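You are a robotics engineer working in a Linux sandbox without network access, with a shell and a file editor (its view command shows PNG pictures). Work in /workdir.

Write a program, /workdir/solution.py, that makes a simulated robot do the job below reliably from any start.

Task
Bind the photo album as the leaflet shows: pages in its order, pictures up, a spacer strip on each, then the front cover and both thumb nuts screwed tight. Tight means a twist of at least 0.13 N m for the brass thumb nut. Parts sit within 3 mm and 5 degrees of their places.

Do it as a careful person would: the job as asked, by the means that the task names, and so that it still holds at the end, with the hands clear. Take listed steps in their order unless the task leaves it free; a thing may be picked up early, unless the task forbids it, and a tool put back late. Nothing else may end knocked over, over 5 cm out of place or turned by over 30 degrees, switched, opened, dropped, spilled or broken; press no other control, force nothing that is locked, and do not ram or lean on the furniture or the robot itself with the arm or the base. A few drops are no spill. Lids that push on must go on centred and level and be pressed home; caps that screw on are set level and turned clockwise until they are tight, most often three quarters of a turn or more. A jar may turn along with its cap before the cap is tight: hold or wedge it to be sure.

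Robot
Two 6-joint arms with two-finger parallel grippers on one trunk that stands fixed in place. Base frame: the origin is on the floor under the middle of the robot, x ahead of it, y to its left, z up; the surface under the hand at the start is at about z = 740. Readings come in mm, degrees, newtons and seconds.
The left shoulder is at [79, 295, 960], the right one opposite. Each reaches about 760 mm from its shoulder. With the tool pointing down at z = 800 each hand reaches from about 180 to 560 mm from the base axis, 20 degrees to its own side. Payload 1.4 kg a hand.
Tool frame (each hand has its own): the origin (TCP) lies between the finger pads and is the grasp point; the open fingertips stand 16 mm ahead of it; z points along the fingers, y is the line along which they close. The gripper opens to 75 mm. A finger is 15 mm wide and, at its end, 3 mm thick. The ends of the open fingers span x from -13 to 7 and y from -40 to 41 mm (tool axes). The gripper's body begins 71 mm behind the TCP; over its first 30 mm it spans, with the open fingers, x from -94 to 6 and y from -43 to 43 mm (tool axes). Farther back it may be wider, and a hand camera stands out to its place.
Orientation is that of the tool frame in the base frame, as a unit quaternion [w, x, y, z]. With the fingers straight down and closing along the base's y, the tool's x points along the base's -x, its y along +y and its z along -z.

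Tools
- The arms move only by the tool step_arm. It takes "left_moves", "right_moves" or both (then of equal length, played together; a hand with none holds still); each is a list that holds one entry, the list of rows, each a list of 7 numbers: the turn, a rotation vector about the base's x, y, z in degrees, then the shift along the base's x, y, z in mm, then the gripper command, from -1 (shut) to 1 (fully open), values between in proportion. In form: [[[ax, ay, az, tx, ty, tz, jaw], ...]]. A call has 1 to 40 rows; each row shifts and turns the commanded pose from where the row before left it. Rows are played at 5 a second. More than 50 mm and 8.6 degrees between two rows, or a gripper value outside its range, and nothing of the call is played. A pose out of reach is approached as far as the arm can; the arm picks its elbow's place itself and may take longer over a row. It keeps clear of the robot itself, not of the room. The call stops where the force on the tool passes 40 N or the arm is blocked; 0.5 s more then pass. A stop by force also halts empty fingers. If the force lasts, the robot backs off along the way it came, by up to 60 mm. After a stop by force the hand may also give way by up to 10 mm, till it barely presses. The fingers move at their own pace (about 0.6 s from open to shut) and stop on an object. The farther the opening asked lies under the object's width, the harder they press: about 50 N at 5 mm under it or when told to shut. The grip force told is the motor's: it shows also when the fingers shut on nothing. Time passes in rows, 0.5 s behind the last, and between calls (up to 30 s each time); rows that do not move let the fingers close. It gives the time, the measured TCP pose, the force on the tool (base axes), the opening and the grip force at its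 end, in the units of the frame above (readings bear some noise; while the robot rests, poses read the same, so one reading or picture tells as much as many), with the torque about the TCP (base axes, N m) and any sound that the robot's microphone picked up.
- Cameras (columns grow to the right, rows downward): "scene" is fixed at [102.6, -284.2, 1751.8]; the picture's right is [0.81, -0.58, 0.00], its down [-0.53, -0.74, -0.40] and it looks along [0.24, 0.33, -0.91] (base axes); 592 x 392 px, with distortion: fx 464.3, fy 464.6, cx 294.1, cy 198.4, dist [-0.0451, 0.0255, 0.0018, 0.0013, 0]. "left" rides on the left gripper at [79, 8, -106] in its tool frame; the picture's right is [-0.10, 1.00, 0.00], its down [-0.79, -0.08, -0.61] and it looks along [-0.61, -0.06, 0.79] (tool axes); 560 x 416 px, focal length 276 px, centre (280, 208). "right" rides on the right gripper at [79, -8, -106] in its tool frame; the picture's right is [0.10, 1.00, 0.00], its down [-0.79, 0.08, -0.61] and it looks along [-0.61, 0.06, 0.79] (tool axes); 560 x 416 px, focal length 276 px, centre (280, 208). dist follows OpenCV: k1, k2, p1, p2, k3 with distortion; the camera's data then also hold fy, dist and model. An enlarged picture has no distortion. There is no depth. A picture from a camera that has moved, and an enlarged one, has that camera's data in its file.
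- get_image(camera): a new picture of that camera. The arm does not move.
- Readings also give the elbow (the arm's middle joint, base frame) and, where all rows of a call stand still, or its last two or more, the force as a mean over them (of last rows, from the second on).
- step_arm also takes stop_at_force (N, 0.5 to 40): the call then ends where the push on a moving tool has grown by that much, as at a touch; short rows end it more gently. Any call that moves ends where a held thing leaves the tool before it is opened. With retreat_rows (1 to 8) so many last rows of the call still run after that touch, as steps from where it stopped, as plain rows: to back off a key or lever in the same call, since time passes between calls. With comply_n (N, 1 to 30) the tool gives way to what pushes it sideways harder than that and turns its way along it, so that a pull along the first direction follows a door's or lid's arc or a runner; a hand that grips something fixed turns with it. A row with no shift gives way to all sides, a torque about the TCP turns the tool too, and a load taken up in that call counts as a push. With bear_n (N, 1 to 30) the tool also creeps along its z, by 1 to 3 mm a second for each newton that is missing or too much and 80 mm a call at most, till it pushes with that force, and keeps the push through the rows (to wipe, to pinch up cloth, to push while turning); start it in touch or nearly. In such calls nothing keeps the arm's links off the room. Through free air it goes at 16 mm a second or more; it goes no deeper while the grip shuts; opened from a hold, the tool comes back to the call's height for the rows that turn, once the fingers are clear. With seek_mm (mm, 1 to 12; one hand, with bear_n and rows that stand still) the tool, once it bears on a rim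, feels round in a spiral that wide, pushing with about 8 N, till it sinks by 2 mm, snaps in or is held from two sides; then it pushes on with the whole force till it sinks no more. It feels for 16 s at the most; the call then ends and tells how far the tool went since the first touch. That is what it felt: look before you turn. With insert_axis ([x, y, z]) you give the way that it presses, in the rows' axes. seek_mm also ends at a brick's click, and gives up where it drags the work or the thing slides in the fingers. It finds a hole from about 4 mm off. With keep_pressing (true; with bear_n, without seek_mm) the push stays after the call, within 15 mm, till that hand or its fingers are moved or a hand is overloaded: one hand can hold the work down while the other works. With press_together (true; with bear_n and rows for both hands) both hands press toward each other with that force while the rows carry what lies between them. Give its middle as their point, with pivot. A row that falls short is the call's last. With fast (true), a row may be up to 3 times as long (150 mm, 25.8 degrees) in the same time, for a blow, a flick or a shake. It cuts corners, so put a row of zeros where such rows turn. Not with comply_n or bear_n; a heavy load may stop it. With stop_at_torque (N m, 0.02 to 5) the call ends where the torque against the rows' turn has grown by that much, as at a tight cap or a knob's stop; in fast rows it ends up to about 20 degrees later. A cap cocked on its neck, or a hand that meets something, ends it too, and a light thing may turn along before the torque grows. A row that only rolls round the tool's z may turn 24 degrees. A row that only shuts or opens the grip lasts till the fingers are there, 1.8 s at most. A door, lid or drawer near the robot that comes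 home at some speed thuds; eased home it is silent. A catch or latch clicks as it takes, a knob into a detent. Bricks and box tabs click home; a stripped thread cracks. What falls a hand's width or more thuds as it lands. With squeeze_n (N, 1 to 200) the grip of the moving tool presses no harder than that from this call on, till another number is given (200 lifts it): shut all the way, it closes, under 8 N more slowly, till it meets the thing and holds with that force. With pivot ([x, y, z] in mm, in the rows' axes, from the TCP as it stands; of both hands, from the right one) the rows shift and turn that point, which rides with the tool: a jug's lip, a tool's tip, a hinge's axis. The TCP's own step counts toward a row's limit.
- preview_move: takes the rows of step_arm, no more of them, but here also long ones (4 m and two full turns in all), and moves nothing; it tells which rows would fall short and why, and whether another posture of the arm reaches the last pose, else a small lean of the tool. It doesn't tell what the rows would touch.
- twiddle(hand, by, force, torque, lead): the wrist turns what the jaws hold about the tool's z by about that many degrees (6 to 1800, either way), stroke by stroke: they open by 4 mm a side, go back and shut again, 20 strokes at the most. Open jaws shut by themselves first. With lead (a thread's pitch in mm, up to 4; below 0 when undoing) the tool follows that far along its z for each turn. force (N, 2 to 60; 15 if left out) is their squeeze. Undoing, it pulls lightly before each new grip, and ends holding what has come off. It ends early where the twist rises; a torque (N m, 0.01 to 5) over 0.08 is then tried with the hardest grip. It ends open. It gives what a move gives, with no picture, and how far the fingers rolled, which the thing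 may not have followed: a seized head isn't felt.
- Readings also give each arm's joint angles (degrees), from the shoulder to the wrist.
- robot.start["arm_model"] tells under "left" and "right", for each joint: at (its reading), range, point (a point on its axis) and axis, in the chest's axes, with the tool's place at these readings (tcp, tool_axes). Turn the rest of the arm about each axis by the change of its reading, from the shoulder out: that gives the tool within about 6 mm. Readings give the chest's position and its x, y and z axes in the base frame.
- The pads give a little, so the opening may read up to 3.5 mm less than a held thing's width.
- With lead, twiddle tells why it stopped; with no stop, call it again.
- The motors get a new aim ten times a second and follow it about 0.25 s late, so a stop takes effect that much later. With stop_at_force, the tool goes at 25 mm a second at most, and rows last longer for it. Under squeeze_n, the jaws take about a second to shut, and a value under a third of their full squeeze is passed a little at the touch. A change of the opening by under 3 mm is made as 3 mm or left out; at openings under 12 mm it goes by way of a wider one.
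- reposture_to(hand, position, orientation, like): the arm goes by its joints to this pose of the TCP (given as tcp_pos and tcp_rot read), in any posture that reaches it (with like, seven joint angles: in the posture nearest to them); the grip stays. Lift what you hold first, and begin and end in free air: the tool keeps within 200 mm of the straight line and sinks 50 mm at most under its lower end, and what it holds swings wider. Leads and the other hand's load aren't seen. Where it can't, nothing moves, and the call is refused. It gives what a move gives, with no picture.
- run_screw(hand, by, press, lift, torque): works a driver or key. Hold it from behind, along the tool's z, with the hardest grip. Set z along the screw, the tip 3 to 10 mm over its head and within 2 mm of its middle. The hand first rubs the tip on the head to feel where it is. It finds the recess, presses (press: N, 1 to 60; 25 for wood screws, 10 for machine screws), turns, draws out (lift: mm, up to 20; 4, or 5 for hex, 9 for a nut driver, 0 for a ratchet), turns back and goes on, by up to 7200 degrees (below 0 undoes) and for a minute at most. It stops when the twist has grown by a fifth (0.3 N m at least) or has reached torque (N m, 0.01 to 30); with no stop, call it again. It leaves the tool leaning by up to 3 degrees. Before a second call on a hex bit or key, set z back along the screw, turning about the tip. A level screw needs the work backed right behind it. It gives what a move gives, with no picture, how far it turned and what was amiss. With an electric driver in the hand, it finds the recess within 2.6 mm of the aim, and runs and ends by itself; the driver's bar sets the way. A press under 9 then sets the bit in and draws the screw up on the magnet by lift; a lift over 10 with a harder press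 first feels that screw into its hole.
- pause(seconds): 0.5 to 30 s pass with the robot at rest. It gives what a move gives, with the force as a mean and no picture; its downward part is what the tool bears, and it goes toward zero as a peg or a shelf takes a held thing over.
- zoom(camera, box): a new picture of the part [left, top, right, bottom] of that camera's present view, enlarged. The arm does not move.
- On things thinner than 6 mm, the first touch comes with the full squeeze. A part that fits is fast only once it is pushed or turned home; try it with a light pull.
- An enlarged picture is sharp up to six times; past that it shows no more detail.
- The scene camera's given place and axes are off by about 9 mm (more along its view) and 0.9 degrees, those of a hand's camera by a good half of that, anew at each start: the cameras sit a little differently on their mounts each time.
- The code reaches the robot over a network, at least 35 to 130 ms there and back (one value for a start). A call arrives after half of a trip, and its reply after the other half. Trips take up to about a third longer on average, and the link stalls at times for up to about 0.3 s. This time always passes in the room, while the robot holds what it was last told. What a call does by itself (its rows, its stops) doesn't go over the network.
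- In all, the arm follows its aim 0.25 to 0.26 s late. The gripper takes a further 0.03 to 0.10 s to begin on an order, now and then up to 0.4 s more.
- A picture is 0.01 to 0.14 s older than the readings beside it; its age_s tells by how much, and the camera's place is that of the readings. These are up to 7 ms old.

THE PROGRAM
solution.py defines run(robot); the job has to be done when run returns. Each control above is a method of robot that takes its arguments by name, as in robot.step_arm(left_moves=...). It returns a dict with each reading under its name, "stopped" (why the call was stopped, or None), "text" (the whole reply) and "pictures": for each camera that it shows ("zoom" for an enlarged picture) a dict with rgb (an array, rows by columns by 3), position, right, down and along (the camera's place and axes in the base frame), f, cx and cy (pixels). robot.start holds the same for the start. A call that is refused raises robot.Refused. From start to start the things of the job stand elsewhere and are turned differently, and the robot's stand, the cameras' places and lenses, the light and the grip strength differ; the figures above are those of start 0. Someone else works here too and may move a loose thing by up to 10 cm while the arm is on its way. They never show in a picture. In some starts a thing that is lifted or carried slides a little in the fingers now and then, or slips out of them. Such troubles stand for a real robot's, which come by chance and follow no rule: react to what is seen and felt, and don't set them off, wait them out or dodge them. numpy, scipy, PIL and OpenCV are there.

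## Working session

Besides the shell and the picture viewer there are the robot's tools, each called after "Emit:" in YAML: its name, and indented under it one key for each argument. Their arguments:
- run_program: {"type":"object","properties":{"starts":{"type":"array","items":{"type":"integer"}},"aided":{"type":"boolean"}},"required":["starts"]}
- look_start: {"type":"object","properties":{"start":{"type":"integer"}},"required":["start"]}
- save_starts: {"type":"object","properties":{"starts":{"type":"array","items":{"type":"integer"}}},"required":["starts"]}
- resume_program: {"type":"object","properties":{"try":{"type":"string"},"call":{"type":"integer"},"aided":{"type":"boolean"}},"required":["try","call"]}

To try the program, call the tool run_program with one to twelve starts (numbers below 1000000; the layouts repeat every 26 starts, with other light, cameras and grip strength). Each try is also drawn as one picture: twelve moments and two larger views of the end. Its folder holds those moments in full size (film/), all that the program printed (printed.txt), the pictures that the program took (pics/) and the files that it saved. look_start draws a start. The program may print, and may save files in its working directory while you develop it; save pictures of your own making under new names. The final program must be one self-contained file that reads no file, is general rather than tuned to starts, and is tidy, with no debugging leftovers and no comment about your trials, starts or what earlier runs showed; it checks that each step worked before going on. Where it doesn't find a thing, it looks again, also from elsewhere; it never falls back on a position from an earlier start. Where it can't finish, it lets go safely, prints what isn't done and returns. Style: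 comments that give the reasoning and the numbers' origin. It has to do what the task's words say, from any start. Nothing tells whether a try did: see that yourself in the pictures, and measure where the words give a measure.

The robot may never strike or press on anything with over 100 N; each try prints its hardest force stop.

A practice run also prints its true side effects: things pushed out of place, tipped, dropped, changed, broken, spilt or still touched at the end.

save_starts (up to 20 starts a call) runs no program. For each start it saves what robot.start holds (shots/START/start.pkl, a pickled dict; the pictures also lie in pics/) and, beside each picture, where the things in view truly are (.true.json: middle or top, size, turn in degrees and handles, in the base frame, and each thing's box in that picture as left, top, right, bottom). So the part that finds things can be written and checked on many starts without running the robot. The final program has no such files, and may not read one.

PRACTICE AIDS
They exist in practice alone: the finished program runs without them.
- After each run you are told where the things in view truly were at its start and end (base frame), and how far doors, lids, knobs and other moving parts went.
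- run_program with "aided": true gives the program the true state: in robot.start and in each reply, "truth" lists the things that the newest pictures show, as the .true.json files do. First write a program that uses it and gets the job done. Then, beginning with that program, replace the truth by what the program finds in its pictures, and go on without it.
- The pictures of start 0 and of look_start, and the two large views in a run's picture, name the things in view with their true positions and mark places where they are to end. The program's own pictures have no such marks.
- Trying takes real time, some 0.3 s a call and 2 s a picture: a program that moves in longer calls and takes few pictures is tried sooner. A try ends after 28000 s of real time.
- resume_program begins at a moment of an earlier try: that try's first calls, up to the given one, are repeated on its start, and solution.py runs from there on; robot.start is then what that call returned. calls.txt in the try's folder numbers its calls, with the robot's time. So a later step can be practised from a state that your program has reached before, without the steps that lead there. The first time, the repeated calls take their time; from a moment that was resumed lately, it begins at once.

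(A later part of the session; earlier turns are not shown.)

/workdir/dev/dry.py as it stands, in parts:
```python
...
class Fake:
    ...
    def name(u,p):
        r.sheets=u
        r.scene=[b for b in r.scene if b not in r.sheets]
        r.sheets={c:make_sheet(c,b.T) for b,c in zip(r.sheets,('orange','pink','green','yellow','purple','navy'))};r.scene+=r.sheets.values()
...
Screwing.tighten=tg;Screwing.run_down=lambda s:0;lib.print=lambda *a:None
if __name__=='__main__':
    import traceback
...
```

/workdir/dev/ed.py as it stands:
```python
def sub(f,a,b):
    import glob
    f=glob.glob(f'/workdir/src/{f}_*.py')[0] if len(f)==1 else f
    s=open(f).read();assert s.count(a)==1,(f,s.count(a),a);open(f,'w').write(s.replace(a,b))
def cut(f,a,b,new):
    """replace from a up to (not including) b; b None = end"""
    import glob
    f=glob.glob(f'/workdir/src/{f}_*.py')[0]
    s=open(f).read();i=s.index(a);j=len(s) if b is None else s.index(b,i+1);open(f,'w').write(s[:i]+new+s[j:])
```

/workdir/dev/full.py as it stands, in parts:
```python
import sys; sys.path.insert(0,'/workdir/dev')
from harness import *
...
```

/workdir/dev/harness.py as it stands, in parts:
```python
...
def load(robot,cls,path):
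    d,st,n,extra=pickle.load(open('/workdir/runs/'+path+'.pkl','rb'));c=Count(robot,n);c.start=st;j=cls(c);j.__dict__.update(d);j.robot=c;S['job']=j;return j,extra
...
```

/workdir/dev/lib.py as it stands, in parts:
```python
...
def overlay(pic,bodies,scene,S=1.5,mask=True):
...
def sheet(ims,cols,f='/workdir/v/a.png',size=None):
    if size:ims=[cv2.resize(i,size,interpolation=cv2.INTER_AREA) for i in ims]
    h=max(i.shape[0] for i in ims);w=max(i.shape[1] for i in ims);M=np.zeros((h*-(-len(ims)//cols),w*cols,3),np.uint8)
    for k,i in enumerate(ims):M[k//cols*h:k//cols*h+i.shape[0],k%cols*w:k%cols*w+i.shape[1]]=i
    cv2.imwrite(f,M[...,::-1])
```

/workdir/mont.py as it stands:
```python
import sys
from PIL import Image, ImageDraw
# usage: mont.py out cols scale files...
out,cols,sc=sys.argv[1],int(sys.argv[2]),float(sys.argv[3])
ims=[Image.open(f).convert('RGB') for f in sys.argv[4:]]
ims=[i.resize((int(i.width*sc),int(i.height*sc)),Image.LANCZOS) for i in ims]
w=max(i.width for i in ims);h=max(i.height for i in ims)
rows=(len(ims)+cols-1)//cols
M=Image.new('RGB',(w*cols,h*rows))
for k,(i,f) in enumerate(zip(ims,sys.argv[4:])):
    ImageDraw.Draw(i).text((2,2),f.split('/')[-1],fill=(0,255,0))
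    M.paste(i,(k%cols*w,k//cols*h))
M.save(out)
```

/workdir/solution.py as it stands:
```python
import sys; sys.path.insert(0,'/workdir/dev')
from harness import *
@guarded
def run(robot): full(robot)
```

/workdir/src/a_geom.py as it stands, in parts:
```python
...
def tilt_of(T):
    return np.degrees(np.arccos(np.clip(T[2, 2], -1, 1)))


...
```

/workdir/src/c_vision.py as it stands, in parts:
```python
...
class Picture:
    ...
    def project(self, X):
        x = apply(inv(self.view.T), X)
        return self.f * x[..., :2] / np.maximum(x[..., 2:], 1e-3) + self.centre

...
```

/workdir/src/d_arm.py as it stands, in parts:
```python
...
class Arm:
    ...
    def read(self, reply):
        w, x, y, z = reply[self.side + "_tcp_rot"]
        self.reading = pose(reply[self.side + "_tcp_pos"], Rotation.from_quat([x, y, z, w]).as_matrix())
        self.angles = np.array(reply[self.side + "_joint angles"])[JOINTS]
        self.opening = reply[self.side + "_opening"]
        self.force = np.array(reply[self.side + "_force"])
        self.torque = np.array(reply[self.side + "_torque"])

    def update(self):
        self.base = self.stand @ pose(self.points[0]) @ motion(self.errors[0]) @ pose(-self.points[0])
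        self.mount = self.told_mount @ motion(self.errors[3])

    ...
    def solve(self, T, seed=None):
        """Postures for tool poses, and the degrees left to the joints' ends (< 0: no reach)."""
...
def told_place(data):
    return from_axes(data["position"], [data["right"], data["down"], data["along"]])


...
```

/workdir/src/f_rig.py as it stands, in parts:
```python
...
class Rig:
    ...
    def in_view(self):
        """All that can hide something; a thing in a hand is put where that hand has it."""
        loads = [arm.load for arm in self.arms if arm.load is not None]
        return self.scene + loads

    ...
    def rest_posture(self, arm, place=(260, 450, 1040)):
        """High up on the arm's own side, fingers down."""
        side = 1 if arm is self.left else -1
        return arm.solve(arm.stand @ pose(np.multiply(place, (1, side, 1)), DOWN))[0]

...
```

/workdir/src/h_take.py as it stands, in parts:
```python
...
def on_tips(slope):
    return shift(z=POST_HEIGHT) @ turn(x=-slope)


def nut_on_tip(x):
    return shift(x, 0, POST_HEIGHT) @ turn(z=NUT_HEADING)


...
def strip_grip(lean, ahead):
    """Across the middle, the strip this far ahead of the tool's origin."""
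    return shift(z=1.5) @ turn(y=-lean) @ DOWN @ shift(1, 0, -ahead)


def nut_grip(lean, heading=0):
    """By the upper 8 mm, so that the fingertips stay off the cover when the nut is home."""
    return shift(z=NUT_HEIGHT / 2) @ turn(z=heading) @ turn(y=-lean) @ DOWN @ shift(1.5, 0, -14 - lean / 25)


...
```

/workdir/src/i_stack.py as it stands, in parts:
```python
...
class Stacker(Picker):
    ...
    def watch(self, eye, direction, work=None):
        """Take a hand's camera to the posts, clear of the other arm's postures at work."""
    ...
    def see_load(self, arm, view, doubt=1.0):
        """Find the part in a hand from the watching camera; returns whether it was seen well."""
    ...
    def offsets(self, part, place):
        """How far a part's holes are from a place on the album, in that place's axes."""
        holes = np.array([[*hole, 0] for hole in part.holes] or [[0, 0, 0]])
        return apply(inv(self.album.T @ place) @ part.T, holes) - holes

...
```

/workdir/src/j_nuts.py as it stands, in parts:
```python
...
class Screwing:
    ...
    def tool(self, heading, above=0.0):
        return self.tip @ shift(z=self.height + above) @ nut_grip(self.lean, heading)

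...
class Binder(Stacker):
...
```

```bash
cd /workdir && cat > dev/build.py <<'EOF'
import glob,re
doc=open('/workdir/src/doc.txt').read()
out=doc+''.join(open(f).read() for f in sorted(glob.glob('/workdir/src/[a-z]_*.py')))
out=''.join(l for l in out.splitlines(True) if not l.strip().startswith('note('))
assert 'note(' not in out
compile(out,'s','exec')
open('/workdir/solution.py','w').write(out);print(len(out.splitlines()),'lines')
EOF
cat > src/doc.txt <<'EOF'
"""Bind the photo album: five pages with a spacer strip on each, the front cover, two thumb nuts.

The right hand brings the sheets, the left one the strips and nuts. All places come from the
hands' cameras, by fitting models of the kit to the edges in their pictures.
"""
EOF
for s in 82 87 88 99; do echo "#### $s"; dev/L 042_start$s | sed -n '/== 11/,$p' | head -45 | cut -c1-200; done
```

```text
#### 82
== 11 the farther thumb nut 371
 grip miss [.83 -.94 3.2]
 grip miss [.11 -.5 .04]
opening thumb nut 20.7
watch [.97 .55 .77] [.45 62.88 785.] -.05 [63. -179. 164.]
 seen [.91 .94 .52 .71] 2 in hand [-1.46 -.18 14.86] seen [.87 .89 .64 .69] 1.0 miss [-.31 -1.63 -1.17 .3 .27 .4]
 seen [.82 .88 .69 .71] 1.0 miss [-.41 1.61 .46 -.17 -.22 -.29]
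 seen [.85 .85 .57 .76] 1.0 miss [-.08 -.94 . .13 -.23 .07]
 seen [.9 .86 .64 .73] 1.0 miss [-1.18 -.5 -1.78 .21 .52 .15]
 seen [.85 .84 .61 .78] 1.0 miss [1.11 .54 2.68 .09 -.04 -.16]
 seen [.87 .85 .59 .77] 1.0 miss [-.86 1.03 -1.14 -.13 -.09 .06]
 seen [.88 .86 .61 .77] 1.0 miss [-.01 -.58 -1.51 .34 .29 .34]
 seen [.9 .86 .65 .81] 1.0 down [-.52 -.25 -3.] [-.48] [-.7 .8 1.3]
 seen [.9 .86 .63 .83] 1.0 down [-.53 -.2 -2.96] [-.44] [.2 .1 2.2]
 seen [.91 .85 .67 .88] 1.0 down [-.58 -.12 -2.97] [-.4] [-1.9 .3 1.2]
 seen [.91 .85 .62 .87] 1.0 down [-.6 -.11 -2.93] [-.4] [-1.1 .9 2.4]
 seen [.88 .83 .15 .44] 1.0 miss [1.05 .9 2.35 .07 .92 -.28]
 seen [.9 .81 .16 .38] 1.0 miss [.23 -.2 1.21 .44 .68 -.03]
 seen [.8 .85 .19 .41] 1.0 down [1.4 -.04 4.09] [.67] [-1.6 .9 3.1]
 seen [.66 .85 .25 .49] 1.0 down [2.24 -.35 3.52] [.82] [1.9 -.4 6.3]
 seen [.68 .89 .17 .51] 1.0 miss [-.9 .16 -1.54 -.27 1.77 -.09]
 seen [.67 .89 .2 .56] 1.0 miss [-.13 -.19 -.95 .04 .96 -.07]
 seen [.7 .87 .31 .57] 1.0 down [-.45 1.16 -1.5] [.78] [-2.6 .9 3.6]
 seen [.72 .89 .24 .56] 1.0 down [-.37 .77 -1.19] [.48] [-2.5 1.7 1.4]
 seen [.74 .88 .31 .63] 1.0 down [-.58 1.2 -1.35] [.75] [-3.2 1.2 2.5]
 seen [.77 .89 .43 .64] 1.0 down [-.66 1.23 -1.72] [.73] [-3.3 1.9 4.1]
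 seen [.68 .89 .48 .68] 1.0 miss [.72 1.13 .25 .1 .34 -.63]
 seen [.78 .87 .46 .62] 1.0 down [2.55 .09 2.26] [1.35] [1.1 1. 5.6]
 seen [.67 .9 .3 .68] 1.0 miss [-.2 .78 1.03 .27 1.5 -.03]
 seen [.77 .9 .41 .69] 1.0 down [-.76 1.33 -1.92] [.77] [-5.2 1.9 2.6]
 seen [.77 .9 .31 .66] 1.0 down [-.52 .87 -1.52] [.49] [-3. 2.5 2.8]
 seen [.88 .89 .39 .67] 1.0 down [-.63 .96 -1.74] [.52] [-3.1 2.2 3.5]
 seen [.9 .87 .48 .7] 1.0 down [-.63 .99 -1.88] [.54] [-4.2 1.7 3.7]
 seen [.9 .87 .15 .46] 1.0 miss [-3. -. -3.83 .51 -.45 -.37]
 seen [.88 .88 .23 .46] 1.0 miss [3.31 .01 2.75 .22 -.24 .41]
 seen [.74 .88 .34 .53] 1.0 miss [-1.21 -.32 -.66 .06 .1 -.25]
Trying again, as the thumb nut does not go onto the posts.
watch [.89 .73 .78] [-1.66 64.57 785.] -.27 [-17. -189. 188.]
 seen [.91 .84 .34 .8] 2 in hand [-1.32 -.08 15.1] seen [.88 .86 .44 .83] 1.0 miss [1.23 .74 1.45 .29 -.51 .21]
 seen [.88 .87 .56 .84] 1.0 miss [1.26 -.87 2.33 .3 -.1 .13]
 seen [.85 .86 .53 .83] 1.0 miss [.92 -.1 .86 . -.01 -.19]
 seen [.91 .73 .51 .82] 1.0 down [-.06 .67 -1.56] [.55] [.4 1.1 3.1]
 seen [.91 .72 .51 .83] 1.0 down [-.16 .71 -1.5] [.53] [-.4 1.9 3.3]
 seen [.91 .74 .49 .85] 1.0 down [-.25 .75 -1.44] [.52] [. .4 3.4]
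 seen [.91 .79 .49 .88] 1.0 down [-.32 .77 -1.33] [.5] [. .4 3.3]
#### 87
== 11 the farther thumb nut 357
 grip miss [.74 .56 3.06]
 grip miss [.09 -.9 -.38]
opening thumb nut 21.1
watch [.92 .54 .87] [-.74 63.36 785.] .3 [69. -227. 162.]
 seen [.8 .86 .68 .95] 2 in hand [-3.18 -.26 13.57] seen [.82 .82 .8 .88] 1.0 miss [.09 .63 -1.37 -.18 -.25 -.1]
 seen [.89 .82 .86 .91] 1.0 down [-.09 .47 -4.26] [.36] [.7 1. 1.2]
stroke -4.9 [.02 .08 .06] [-3.1 1.3 -1.] 20.7
stroke -5.4 [.06 .09 .08] [-2.7 1.4 .4] 20.7
stroke -5.9 [.06 .05 .08] [-5.3 2.5 -.3] 20.7
stroke -6.5 [.08 .04 .09] [-3.1 1.2 -1.1] 20.7
stroke -7.0 [.07 .06 .06] [1.3 .6 .1] 20.7
stroke -7.5 [.02 .07 .09] [-3.7 2.4 -.6] 20.7
stroke -8.0 [.06 .05 .07] [-2.9 1.5 -.3] 20.7
stroke -8.5 [.07 .08 .08] [-1.6 1.1 .5] 20.7
stroke -9.0 [.09 .07 .05] [-4.2 2. .7] 20.4
stroke -9.5 [.07 .08 .08] [-4.6 3. -.2] 20.7
stroke -10.1 [.08 .06 .02] [3.5 -1.7 3.2] 20.7
stroke -10.5 [.05 .08 .24] [-.3 .7 1.8] 20.7
! short ['stopped in row 9 (left hand): the held thing left the tool; the commanded pose is now the measured one']
stroke -10.5 [.25] [-3.6 .4 1.2] .0
tight [.19 .29 .29 .2] .07
watch [.87 .86 .91] [-.23 63.12 785.] .15 [-. 183. 124.]
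nut gap [33.08 .21 .42] .948051948051948
A thumb nut is down on the cover and takes a twist of .29 N m.
== 12 the nearer thumb nut 448
 grip miss [1.18 -.58 -.06]
opening thumb nut 21.1
watch [.95 .83 .95] [.33 63.69 785.] .1 [58. -257. 151.]
 seen [.62 .88 .78 .84] 2 in hand [-1.65 .09 13.05] seen [.64 .85 .91 .76] 1.0 miss [-.65 .59 -1.51 .41 -.27 .12]
 seen [.6 .85 .81 .75] 1.0 seen [.61 .85 .8 .76] 3.0 miss [2.14 -.03 4.09 .19 -.3 -.19]
 seen [.64 .71 .6 .75] 1.0 miss [-.13 -1.18 .95 .09 .05 -.15]
 seen [.65 .83 .51 .92] 1.0 miss [.23 -.58 .24 .48 1.07 .06]
 seen [.5 .8 .54 .91] 1.0 seen [.65 .73 .47 .87] 3.0 down [.64 -5.77 2.81] [-4.68] [.5 . 5.6]
 seen [.66 .72 .61 .79] 1.0 miss [1.63 -5.05 -.35 .47 8.21 -.22]
 seen [.55 .74 .15 .84] 1.0 seen [.56 .72 .12 .84] 3.0 seen [.57 .76 .44 .83] 6Trying again, as the thumb nut is not to be seen well in the hand.
watch [.98 .83 .95] [.65 64.25 785.] -.14 [-16. -186. 183.]
 seen [.78 .71 .67 .71] 2 in hand [-1.64 .04 12.95] seen [.67 .68 .52 .8] 1.0 miss [-.62 .09 -.73 -.59 -.74 -.65]
 seen [.7 .7 .45 .8] 1.0 miss [.22 .04 .16 -.32 -.39 -.26]
 seen [.67 .7 .81 .69] 1.0 down [.38 .55 3.59] [.67] [-1.5 .8 6.9]
 seen [.65 .68 .53 .8] 1.0 down [.4 -.69 3.87] [-.4] [-1.8 1.1 5.6]
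 seen [.67 .69 .59 .8] 1.0 down [.91 -1.05 3.8] [-.45] [-1. 1.1 7.4]
 seen [.78 .62 .07 .79] 1.0 down [2.94 -1.65 5.12] [.05] [-1. .1 6.5]
 seen [.75 .69 .13 .79] 1.0 miss [-.11 1.41 .85 -.65 6.42 .1]
 seen [.69 .65 .15 .79] 1.0 miss [-.53 .06 .78 -.44 3.52 .18]
#### 88
== 11 the farther thumb nut 395
 grip miss [-.02 .15 2.45]
 grip miss [.37 -.15 .25]
opening thumb nut 21.1
watch [.91 .71 .8] [.15 63.5 785.] .24 [66. -252. 174.]
 seen [.89 .85 .87 .92] 2 in hand [-2.14 -.13 14.25] seen [.85 .83 .89 .89] 1.0 miss [-.42 -.1 3.36 -.11 -.11 -.02]
 seen [.91 .8 .94 .92] 1.0 down [-.05 .22 -4.42] [.16] [1.9 -.3 3.4]
stroke -4.7 [.05 .09 .08] [-2.9 .9 -.5] 20.5
stroke -5.1 [.04 .09 .13] [-7. 1.3 -1.3] 20.8
stroke -5.4 [.11 .08 .11] [-4.6 1.3 -.7] 20.6
stroke -5.8 [.05 .08 .09] [-5.8 1.2 -.4] 20.8
stroke -6.1 [.02 .07 .09] [-6.9 1.4 -.9] 20.5
stroke -6.5 [.06 .1 .08] [-4.4 .5 -1.7] 20.5
stroke -6.8 [.07 .05 .09] [-7.2 1. -.5] 20.6
stroke -7.2 [.07 .05 .08] [-1.9 -.6 -.2] 20.6
stroke -7.5 [.06 .03 .11] [-6.5 2. -1.] 20.5
stroke -7.9 [.04 .06 .01] [-3.9 1.8 -.4] 20.6
stroke -8.2 [.04 .07 .09] [-4.6 .9 -.1] 20.8
stroke -8.6 [.03 .06 .09] [-7.2 2.1 -.3] 20.6
stroke -8.9 [.06 .06 .08] [-2.6 .4 .8] 20.8
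stroke -9.3 [.12 .05 .07] [-4.8 .8 -.9] 20.6
stroke -9.6 [.02 .04 .09] [-4.2 1.1 -1.] 20.5
stroke -10.0 [.05 .05 .09] [-5.2 .1 -.1] 20.6
stroke -10.3 [.07 .1 .19] [-6.3 1.5 -.3] 20.6
stroke -10.5 [.1 .21 .13] [-4.8 .7 .4] 20.6
tight [.16 .23 .38 .32] .07
watch [.86 .93 .88] [.42 63.15 785.] .06 [. 181. 120.]
nut gap [33.16 .21 .3] .9493670886075949
A thumb nut is down on the cover and takes a twist of .32 N m.
== 12 the nearer thumb nut 524
 grip miss [-.08 -.77 1.5]
 grip miss [-.04 -.76 .21]
opening thumb nut 21.1
watch [.97 .64 .93] [.45 63.63 785.] -.07 [63. -221. 170.]
 seen [.83 .82 .86 .89] 2 in hand [-3. .04 12.99] seen [.65 .88 .77 .77] 1.0 miss [-1.66 .69 1.57 -.04 -.32 -.22]
 seen [.85 .87 .86 .77] 1.0 miss [2.49 .51 2.05 -.1 -.54 -.22]
 seen [.78 .88 .9 .77] 1.0 miss [-1.03 -.81 -1.94 -.11 .11 .26]
 seen [.82 .88 .91 .77] 1.0 miss [-.38 -.37 .21 .05 .17 .]
 seen [.66 .86 .74 .8] 1.0 down [-1.19 -.73 -2.98] [-1.22] [-.1 .1 1.4]
 seen [.65 .86 .74 .8] 1.0 down [-1.35 -.64 -2.67] [-1.22] [-1.1 .7 1.1]
 seen [.64 .88 .75 .81] 1.0 down [-1.37 -.58 -2.57] [-1.19] [-1.6 .7 2.3]
 seen [.63 .88 .76 .8] 1.0 down [-1.43 -.52 -2.48] [-1.16] [-3.1 1.7 1.7]
 seen [.9 .84 .47 .37] 1.0 miss [-3.24 -1.22 -4.73 .77 1.6 -.28]
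 seen [.9 .84 .69 .39] 1.0 miss [-3.15 .8 -.4 -.08 2.05 .5]
 seen [.64 .88 .35 .37] 1.0 miss [-4.76 2.82 -.97 .01 1.38 -.17]
#### 99
== 11 the farther thumb nut 395
 grip miss [.05 -.22 2.99]
 grip miss [.24 -.32 -.43]
opening thumb nut 21.0
watch [.94 .88 .93] [-.07 63.43 785.] -.07 [41. -244. 134.]
 seen [.82 .87 .56 .86] 2 in hand [-1.58 -.1 14.55] seen [.9 .88 .81 .86] 1.0 miss [-.59 .9 -.03 -.05 -.28 .22]
 seen [.9 .88 .75 .87] 1.0 miss [1.81 .75 4.57 .1 -.43 -.]
 seen [.88 .91 .78 .86] 1.0 miss [.2 -.1 -1.89 .23 -.12 -.07]
 seen [.91 .88 .73 .89] 1.0 down [.25 .08 -3.32] [.2] [1.3 -.7 .5]
 seen [.9 .92 .78 .87] 1.0 down [.2 .03 -3.49] [.13] [.8 .1 .8]
 seen [.91 .9 .78 .84] 1.0 down [.27 .26 -4.77] [.36] [1.7 .1 3.1]
stroke -4.8 [.05 .08 .1] [-6.4 2.4 .6] 20.6
stroke -5.2 [.05 .1 .09] [-6. .9 -2.2] 21.0
stroke -5.7 [.07 .1 .07] [-.7 .1 -.1] 20.6
stroke -6.1 [.08 .1 .12] [-5.1 -.3 -.1] 20.6
stroke -6.5 [.11 .08 .08] [-4.7 1.4 -.3] 20.6
stroke -6.9 [.06 .09 .02] [2.8 -.8 .8] 20.6
stroke -7.3 [.01 .09 .11] [-3.5 1.4 -.7] 20.6
stroke -7.7 [.07 .11 .12] [-4.9 .5 .3] 20.6
stroke -8.2 [.07 .11 .07] [-1.2 -.2 -.2] 20.6
stroke -8.6 [.04 .07 .14] [-7.1 1.2 .1] 20.6
stroke -9.0 [.06 .12 .15] [-6. .3 -.8] 20.6
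stroke -9.4 [.07 .07 .1] [-4.6 .5 -.6] 20.6
stroke -9.8 [.04 .1 .1] [-3.3 .6 .4] 20.6
stroke -10.2 [.08 .07 .07] [-5.3 .7 .1] 20.6
stroke -10.5 [.18 .28 .23] [5.3 -.8 3.5] 20.6
tight [.23 .27 .32] .08
watch [.9 .9 .88] [-.07 64.6 785.] -.19 [-1. 166. 113.]
nut gap [33.11 .25 .04] .9487179487179487
A thumb nut is down on the cover and takes a twist of .27 N m.
== 12 the nearer thumb nut 520
Looking again, as the thumb nut is no longer where it was.
 grip miss [-.85 -.62 1.89]
 grip miss [2.82 -.03 1.7]
 grip miss [-1.08 .31 -1.03]
opening thumb nut 21.0
watch [.96 .76 .83] [-.12 64.77 785.] -.55 [56. -270. 158.]
 seen [.67 .88 .69 .67] 2 in hand [-3.84 -.22 13.] seen [.65 .85 .74 .72] 1.0 miss [-.87 -.4 1.46 -.13 -.37 -.27]
 seen [.71 .87 .8 .74] 1.0 miss [-.37 -.07 -1.62 .11 .24 .16]
 seen [.73 .88 .7 .69] 1.0 down [-1.65 1.13 -1.02] [.15] [.9 .7 3.4]
 seen [.66 .88 .83 .73] 1.0 miss [1.16 .95 1.13 .19 .02 -.27]
 seen [.68 .89 .8 .71] 1.0 miss [-.31 .08 1.38 .28 .23 -.12]
 seen [.73 .83 .78 .72] 1.0 down [.52 .05 2.01] [.3] [.1 .2 5.9]
 seen [.7 .86 .78 .73] 1.0 down [.6 .12 1.96] [.41] [1.8 -.2 6.8]
 seen [.71 .85 .8 .72] 1.0 down [.79 .07 1.78] [.46] [1.5 -.1 5.4]
```

```bash
cd /workdir && dev/L 042_start99 | sed -n '/== 12/,$p' | sed -n '14,40p' | cut -c1-130; grep -n "thumb nut" runs/042_start99/fits.txt | awk -F: '{print $2}' | awk '$1>530 && $1<575' | sed -E 's/ +/ /g; s/\[ /[/g; s/ \]/]/g; s/([^0-9])0\./\1./g' | cut -c1-200 | head -24
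```

```text
 seen [.7 .86 .78 .73] 1.0 down [.6 .12 1.96] [.41] [1.8 -.2 6.8]
 seen [.71 .85 .8 .72] 1.0 down [.79 .07 1.78] [.46] [1.5 -.1 5.4]
 seen [.69 .84 .77 .75] 1.0 down [.86 .1 1.74] [.52] [.6 .2 7.3]
 seen [.69 .86 .79 .76] 1.0 miss [-.79 .09 -.61 .34 .64 .13]
 seen [.67 .88 .77 .72] 1.0 miss [.43 -.55 .64 .21 .52 .08]
 seen [.71 .85 .79 .75] 1.0 down [.73 -.76 1.94] [-.29] [. .4 5.2]
 seen [.68 .85 .79 .8] 1.0 down [.99 -.8 1.9] [-.19] [.8 -.4 5.1]
 seen [.71 .86 .79 .77] 1.0 down [1.15 -.86 1.94] [-.16] [-.2 -.3 6.4]
 seen [.69 .86 .82 .78] 1.0 down [1.45 -.92 1.79] [-.07] [.9 -.1 6.3]
 seen [.65 .85 .78 .77] 1.0 miss [.8 .89 1.4 .17 .27 -.05]
 seen [.71 .87 .79 .79] 1.0 miss [-1.94 -.92 -2.01 .08 .73 .14]
 seen [.65 .87 .79 .75] 1.0 miss [1.5 .11 2.05 -.1 .2 -.23]
 seen [.69 .86 .8 .81] 1.0 miss [-.73 -.61 -1.71 .07 .21 .01]
 seen [.71 .87 .81 .81] 1.0 down [.13 -.41 1.9] [-.28] [-.1 .1 4.5]
 seen [.71 .86 .82 .83] 1.0 down [.39 -.49 1.73] [-.23] [-.9 .7 3.9]
 seen [.67 .86 .81 .82] 1.0 down [.61 -.52 1.66] [-.14] [.3 .2 6.4]
 seen [.69 .86 .84 .8] 1.0 down [.82 -.6 1.63] [-.11] [.9 -.8 5.8]
 seen [.67 .85 .8 .74] 1.0 miss [-1.22 .74 -3.03 .04 .39 .04]
 seen [.65 .87 .78 .79] 1.0 miss [1.48 -.53 3.22 -.02 .05 -.05]
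 seen [.67 .87 .79 .81] 1.0 miss [.72 .42 .99 .14 -.55 .03]
 seen [.71 .81 .85 .81] 1.0 down [.16 -.34 .45] [-.22] [.9 .3 6.7]
 seen [.72 .86 .82 .8] 1.0 down [1.03 .04 1.56] [.55] [.2 -.2 5.5]
 seen [.71 .86 .81 .84] 1.0 down [1.16 . 1.59] [.59] [. .4 6.7]
 seen [.73 .86 .83 .9] 1.0 down [1.46 -.07 1.39] [.67] [. .1 6.2]
 seen [.71 .85 .81 .83] 1.0 miss [-2.33 -.28 -4.07 .08 1.2 .22]
 seen [.67 .86 .77 .83] 1.0 miss [.42 -1.15 3.36 -.18 .45 -.25]
 seen [.71 .85 .81 .86] 1.0 down [1.52 -1.67 1.83] [-.68] [-.1 .3 3.6]
533 282 ['thumb nut'] [.95] [.12 -.16 .2 -.05 -.08 .]
535 283 ['thumb nut'] [.95] [.37 -.61 -.66 -. . -.]
537 284 ['thumb nut'] [.95] [.18 -.79 .05 . -. -.]
539 285 ['thumb nut'] [.95] [-.04 -. -.73 . -. .]
548 288 ['thumb nut'] [.91] [.13 -.29 -.08 .37 .29 -.05]
548 289 ['thumb nut', 'board', 'back cover', 'front cover'] [.67 .88 .69 .67] [.03 .76 .41 .16 -.18 .15] [.03 .76 .41 .16 -.18 .15] [.21 -.11 . . . .02] [.01 -.1 -.08 -.06 -.02 -.06] [.01 .14 .13 .03 
551 290 ['thumb nut'] [.89] [-.21 .15 .3 -.01 -.16 .]
551 291 ['thumb nut', 'board', 'back cover', 'front cover'] [.65 .85 .74 .72] [-.1 .44 -.26 -.13 . .02] [-.1 .44 -.26 -.13 . .02] [.19 -.05 . . . .06] [.02 -.25 .07 -.02 -.03 -.02] [.03 .06 .14 .02 .0
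554 292 ['thumb nut'] [.9] [-.09 .1 .1 .04 -.06 .]
554 293 ['thumb nut', 'board', 'back cover', 'front cover'] [.71 .87 .8 .74] [.2 -.02 .44 .05 -.06 -.08] [.2 -.02 .44 .05 -.06 -.08] [.12 -.01 . . . .08] [-.01 -.18 .05 -.01 -.01 .02] [.07 .02 .12 .02
557 294 ['thumb nut'] [.9] [-.12 .08 .14 -.14 -.34 -.]
557 295 ['thumb nut', 'board', 'back cover', 'front cover'] [.73 .88 .7 .69] [-.6 .76 1.26 .21 .59 .04] [-.6 .76 1.26 .21 .59 .04] [.28 -.04 . . . .14] [.34 .1 -.09 -.04 -.01 -.08] [.01 .08 .15 .02 . 
561 296 ['thumb nut'] [.9] [.09 -.02 -.17 .31 .4 .]
561 297 ['thumb nut', 'board', 'back cover', 'front cover'] [.66 .88 .83 .73] [.5 -.32 -.94 -.06 -.47 .02] [.5 -.32 -.94 -.06 -.47 .02] [-.25 -.05 . . . .08] [-.32 -.24 .12 -.03 -. .14] [.16 .06 .1 .0
564 298 ['thumb nut'] [.9] [-.05 .01 .01 .08 .06 -.01]
564 299 ['thumb nut', 'board', 'back cover', 'front cover'] [.68 .89 .8 .71] [.08 .08 -.19 .03 -.02 .02] [.08 .08 -.19 .03 -.02 .02] [-.09 .01 . . . .07] [-.07 -.08 .02 -.03 -.02 .04] [.06 .02 .12 .01
567 300 ['thumb nut'] [.89] [-.06 .08 .09 .14 .14 .]
567 301 ['thumb nut', 'board', 'back cover', 'front cover'] [.73 .83 .78 .72] [-.05 .09 1.56 .09 .06 .02] [-.05 .09 1.56 .09 .06 .02] [.03 .04 . . . .05] [.13 -.04 -.27 .01 -.01 -.02] [.03 .07 .45 .02
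570 302 ['thumb nut'] [.89] [-.07 .05 .08 .08 .09 -.]
570 303 ['thumb nut', 'board', 'back cover', 'front cover'] [.7 .86 .78 .73] [-.19 .14 -.44 .05 .04 .03] [-.19 .14 -.44 .05 .04 .03] [.13 -.04 . . . .02] [.19 -.05 -.11 -.02 .01 -.05] [.02 .07 .13 -.0
573 304 ['thumb nut'] [.88] [.09 -.02 -.06 .06 .02 .]
573 305 ['thumb nut', 'board', 'back cover', 'front cover'] [.71 .85 .8 .72] [.21 -.37 -.04 -.05 -.11 -.03] [.21 -.37 -.04 -.05 -.11 -.03] [.13 -.07 . . . .01] [.16 -.09 -.02 -.01 .02 -.03] [.03 .04 .
```

```bash
cd /workdir && ls dev/build.py && O=runs/042_start99/o && python mont.py v/a.png 2 0.9 $O/0564_299a.jpg $O/0564_299b.jpg $O/0567_301a.jpg $O/0567_301b.jpg
```

```text
dev/build.py
```

View /workdir/v/a.png

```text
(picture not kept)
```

```bash
cd /workdir && ls runs/042_start99 | head -30 | tr '\n' ' '; ls runs/042_start99/pics | wc -l; ls runs/042_start99/pics | sed -n '400,406p'; sed -n '560,566p' runs/042_start99/calls.txt | cut -c1-300; cat runs/042_start99/pics/$(ls runs/042_start99/pics | grep zoom.json | sed -n 200p) | tr -d ' \n' | cut -c1-600
```

```text
0.pkl 1.pkl 10.pkl 11.pkl 12.pkl 2.pkl 3.pkl 4.pkl 5.pkl 6.pkl 7.pkl 8.pkl 9.pkl calls.txt film film.png fits.txt log.txt o pics printed.txt rec.pkl solution.py 1014
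369_zoom.png
371_zoom.json
371_zoom.png
373_zoom.json
373_zoom.png
376_zoom.json
376_zoom.png
560 1251.8 s zoom
561 1251.9 s zoom
562 1255.9 s step_arm
563 1256.0 s zoom
564 1256.1 s zoom
565 1259.5 s step_arm
566 1259.6 s zoom
{"position":[472.8,209.2,921.2],"right":[0.5754,0.8144,0.0744],"down":[0.4346,-0.3816,0.8157],"along":[0.6928,-0.4371,-0.5735],"f":499.9,"cx":285.9,"cy":270.0,"age_s":0.019}
```

```bash
cd /workdir && cat > dev/off.py <<'EOF'
"""offline re-run of see_load on recorded pictures"""
import sys,json,re,os,io,contextlib;sys.path.insert(0,'/workdir/dev')
import lib
from lib import *
class Fake:
    def __init__(s,run):s.d=f'/workdir/runs/{run}/pics/';s.q={};s.n=0
    def data(s,n):
        for k in('zoom','left','right'):
            f=s.d+f'{n:03d}_{k}'
            if os.path.exists(f+'.json'):
                d=json.load(open(f+'.json'));d['rgb']=cv2.imread(f+'.png')[...,::-1].copy();return d
    def zoom(s,camera,box):return dict(pictures=dict(zoom=s.data(s.q[camera])))
    def get_image(s,camera):return dict(pictures={camera:s.data(s.q['wide'])})
def setarm(arm,d):
    T=arm.base@told_place(d)@inv(arm.told_mount);q,sp=arm.solve(T)
    if sp<0:q,sp=arm.solve(T,arm.angles)
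    arm.angles=q
def cases(run,k,limit=99):
    """yields (job, view, call) for each left-hand see_load of step k"""
    d,st,n0,_=pickle.load(open(f'/workdir/runs/{run}/{k}.pkl','rb'));r=Fake(run);r.start=st
    j=Binder(r);j.__dict__.update(d);j.robot=r
    nxt=f'/workdir/runs/{run}/{k+1}.pkl';n1=pickle.load(open(nxt,'rb'))[2] if os.path.exists(nxt) else 1e9
    L,R=j.arms;view=None;c=0
    for l in open(f'/workdir/runs/{run}/fits.txt'):
        m=re.match(r"(\d+) \d+ (\['.*?\])",l)
        if not m or not n0<int(m[1])<=n1:continue
        n,names=int(m[1]),eval(m[2])
        if names[:2]==['board','back cover'] and len(names)==3 and os.path.exists(r.d+f'{n-1:03d}_right.json'):
            r.q.update(wide=n-1,right=n);setarm(R,r.data(n));R.opening=74;L.angles=j.rest_posture(L);L.load=None
            j.look=lambda eye,*a:j.fix(eye)
            with contextlib.redirect_stdout(io.StringIO()):view=j.watch(R,(0,0,1))
        if len(names)==4 and names[0] in('thumb nut','spacer strip') and view:
            setarm(L,r.data(n));r.q.update(right=n-1,left=n);first=L.load is None
            if first:
                lean=180-tilt_of(L.tool());nut=names[0]=='thumb nut'
                L.load=(make_nut if nut else make_spacer)(np.eye(4));L.opening=21 if nut else 19.5
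                L.load_in_hand=inv(nut_grip(lean) if nut else strip_grip(lean,11.5));L.load_in_lens=inv(L.mount)@L.load_in_hand
            yield j,view,n,first
            c+=1
            if c>=limit:return
def test(a):
    run,k,limit=a;out=[f'## {run} {k}']
    for j,view,n,first in cases(run,k,limit):
        s=io.StringIO()
        with contextlib.redirect_stdout(s):ok=j.see_load(j.left,view,2 if first else 1)
        p=j.left.load;place=nut_on_tip(POST_X if k==11 else -POST_X) if p.rods else on_tips(0)
        out.append(re.sub(r'([^0-9])0\.',r'\1.',re.sub(' +',' ',f"{n} {j.offsets(p,place).ravel()} {j.album.T[:2,3]} {s.getvalue()}")).replace('[ ','['))
    return '\n'.join(out)
if __name__=='__main__':
    from multiprocessing import Pool
    jobs=[(f'{a.split(":")[0]}_start{a.split(":")[1]}',int(a.split(':')[2]),int(a.split(':')[3])) for a in sys.argv[1:]]
    for o in Pool(4).map(test,jobs):print(o)
EOF
nproc; export OMP_NUM_THREADS=1; time python dev/off.py 042:99:12:8 042:82:11:10 042:88:12:7
```

```text
2
## 042_start99 12
## 042_start82 11
## 042_start88 12
real	0m0.870s
user	0m0.485s
sys	0m0.155s
```

```bash
cd /workdir && awk '$1>539 && $1<549' runs/042_start99/fits.txt | cut -c1-90; ls runs/042_start99/pics | grep '^54[0-9].*json' | tr '\n' ' '
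```

```text
544 286 ['board', 'back cover'] [0.92 0.8 ] [-0.18 -2.26  0.29 -0.13 -0.27 -0.1 ]
545 287 ['board', 'back cover', 'front cover'] [0.96 0.76 0.83] [-0.05  0.18  0.    0.    
548 288 ['thumb nut'] [0.91] [ 0.13 -0.29 -0.08  0.37  0.29 -0.05]
548 289 ['thumb nut', 'board', 'back cover', 'front cover'] [0.67 0.88 0.69 0.67] [ 0.03  
```

```bash
cd /workdir && ls runs/042_start99/pics | grep json | sed 's/_.*//' | sort -n | tail -3 | tr '\n' ' '; for s in 82 87 88 78 80 86 81 93 97 79; do echo -n "| $s: "; ls runs/042_start$s/pics | grep json | sed 's/_.*//' | sort -n | awk 'NR==1{a=$1} {if($1-p>25)g=g" gap"p"-"$1; p=$1} END{printf "%s..%s %s n=%d ",a,p,g,NR}'; done; ls runs/042_start99/pics | grep json | sed 's/_.*//' | sort -n | awk '{if($1-p>25)print "gap",p,$1; p=$1}'
```

```text
1034 1035 1036 | 82: 000..779  n=399 | 87: 000..637  gap433-499 n=286 | 88: 000..875  gap470-577 n=403 | 78: 000..733  gap434-501 gap646-717 n=289 | 80: 000..870  gap523-624 gap769-847 n=347 | 86: 000..893  gap593-733 gap763-868 n=313 | 81: 000..615  gap421-500 gap530-595 n=209 | 93: 000..676  gap442-521 gap572-638 n=240 | 97: 000..641  gap446-532 gap560-625 n=223 | 79: 000..167  n=83 gap 482 572
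```

```bash
cd /workdir && grep -c -e zoom -e get_image runs/042_start99/calls.txt; ls runs/042_start99/pics | grep json | grep -vc ^000
python - <<'EOF'
import sys;sys.path.insert(0,'dev')
from ed import *
sub('dev/off.py','''s.q={};s.n=0
    def data(s,n):
        for k in('zoom','left','right'):
            f=s.d+f'{n:03d}_{k}'
            if os.path.exists(f+'.json'):
                d=json.load(open(f+'.json'));d['rgb']=cv2.imread(f+'.png')[...,::-1].copy();return d
''','''s.q={};s.n=0;s.name=dict(zip([int(l.split()[0]) for l in open(s.d+'../calls.txt') if 'zoom' in l or 'get_image' in l],sorted((f[:-5] for f in os.listdir(s.d) if f.endswith('.json') and not f.startswith('000') and 'true' not in f),key=lambda f:int(f.split('_')[0]))))
    def data(s,n):
        f=s.d+s.name[n];d=json.load(open(f+'.json'));d['rgb']=cv2.imread(f+'.png')[...,::-1].copy();return d
''')
sub('dev/off.py',"os.path.exists(r.d+f'{n-1:03d}_right.json')","r.name.get(n-1,'').endswith('right')")
sub('dev/off.py',"Pool(4)","Pool(2)")
EOF
export OMP_NUM_THREADS=1; time python dev/off.py 042:99:12:8 042:82:11:10 042:88:12:7
```

```text
504
504
## 042_start99 12
548 [-1.58 1.01 21.06] [.11 64.66] seen [.67 .88 .7 .66] 2
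551 [-1.27 -.75 5.44] [-.07 64.56] seen [.74 .82 .82 .78] 1
554 [-.38 -.12 3.09] [.2 64.59] seen [.7 .86 .72 .73] 1
557 [-1.52 .57 -1.31] [.16 64.32] seen [.74 .87 .77 .65] 1
561 [1.11 .73 6.04] [.32 64.44] seen [.66 .88 .72 .73] 1
564 [-.5 -.14 6.27] [.43 64.47] seen [.69 .89 .74 .71] 1
567 [.46 -.07 1.8 ] [.56 64.54] seen [.72 .82 .78 .74] 1
570 [.57 -.06 1.54] [.67 64.55] seen [.71 .83 .75 .74] 1
## 042_start82 11
387 [.65 1.3 23.14] [.5 62.7] seen [.84 .9 .7 .69] 2
390 [-.8 -.5 3.31] [.5 62.63] seen [.72 .86 .69 .7 ] 1
393 [-.47 1.06 5.69] [.47 62.73] seen [.85 .88 .61 .74] 1
396 [-.31 -.88 5. ] [.47 62.82] seen [.88 .86 .59 .75] 1
399 [-1.42 -.5 3.2 ] [.47 62.89] seen [.9 .85 .63 .73] 1
402 [.87 .58 7.69] [.46 62.95] seen [.85 .84 .62 .78] 1
405 [-1.11 1.01 3.81] [.46 63.04] seen [.88 .84 .59 .77] 1
408 [-.25 -.43 3.36] [.47 63.11] seen [.88 .86 .58 .78] 1
411 [-.49 .12 -3.38] [.49 63.13] seen [.85 .84 .68 .79] 1
414 [-.36 -.42 -3.08] [.51 63.25] seen [.91 .85 .64 .83] 1
## 042_start88 12
540 [-.7 -2.2 16.93] [.45 63.66] seen [.82 .84 .85 .84] 2
543 [-1.31 -.19 6.27] [.44 63.65] seen [.74 .8 .91 .76] 1
546 [2.38 -. 7.27] [.46 63.62] seen [.8 .79 .95 .81] 1
549 [-1.46 -1.03 3.46] [.46 63.57] seen [.74 .8 .94 .79] 1
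552 [-.71 -.6 5.49] [.49 63.56] seen [.8 .8 .9 .78] 1
555 [-1.45 .07 -3.06] [.49 63.67] seen [.65 .88 .97 .78] 1
558 [-1.61 .19 -2.89] [.51 63.82] seen [.65 .86 .97 .76] 1
real	0m7.431s
user	0m11.071s
sys	0m0.533s
```

```bash
cd /workdir && cat > dev/offv.py <<'EOF'
from off import *
ims=[]
for a in sys.argv[1:]:
    r,s,k,N=a.split(':')
    for j,view,n,first in cases(f'{r}_start{s}',int(k)):
        P=[];sh=Rig.shoot
        j.shoot=lambda *a,**kw:(P.append(sh(j,*a,**kw)),P[-1])[1]
        with contextlib.redirect_stdout(io.StringIO()):j.see_load(j.left,view,2 if first else 1)
        if n==int(N):
            part=j.left.load
            for p in P[-2:]:
                S=2.2 if part.rods else 1
                im=overlay(p,[part,j.board,j.album,j.stack[-1]],j.in_view(),S)
                if part.rods:
                    u=(p.project(part.T[:3,3])*S).astype(int);im=cv2.getRectSubPix(im,(330,300),tuple(map(float,u)))
                ims.append(im)
            break
sheet(ims,4 if part.rods else 2)
EOF
cd dev; python offv.py 042:88:12:555 042:82:11:411
```

```text
(no output)
```

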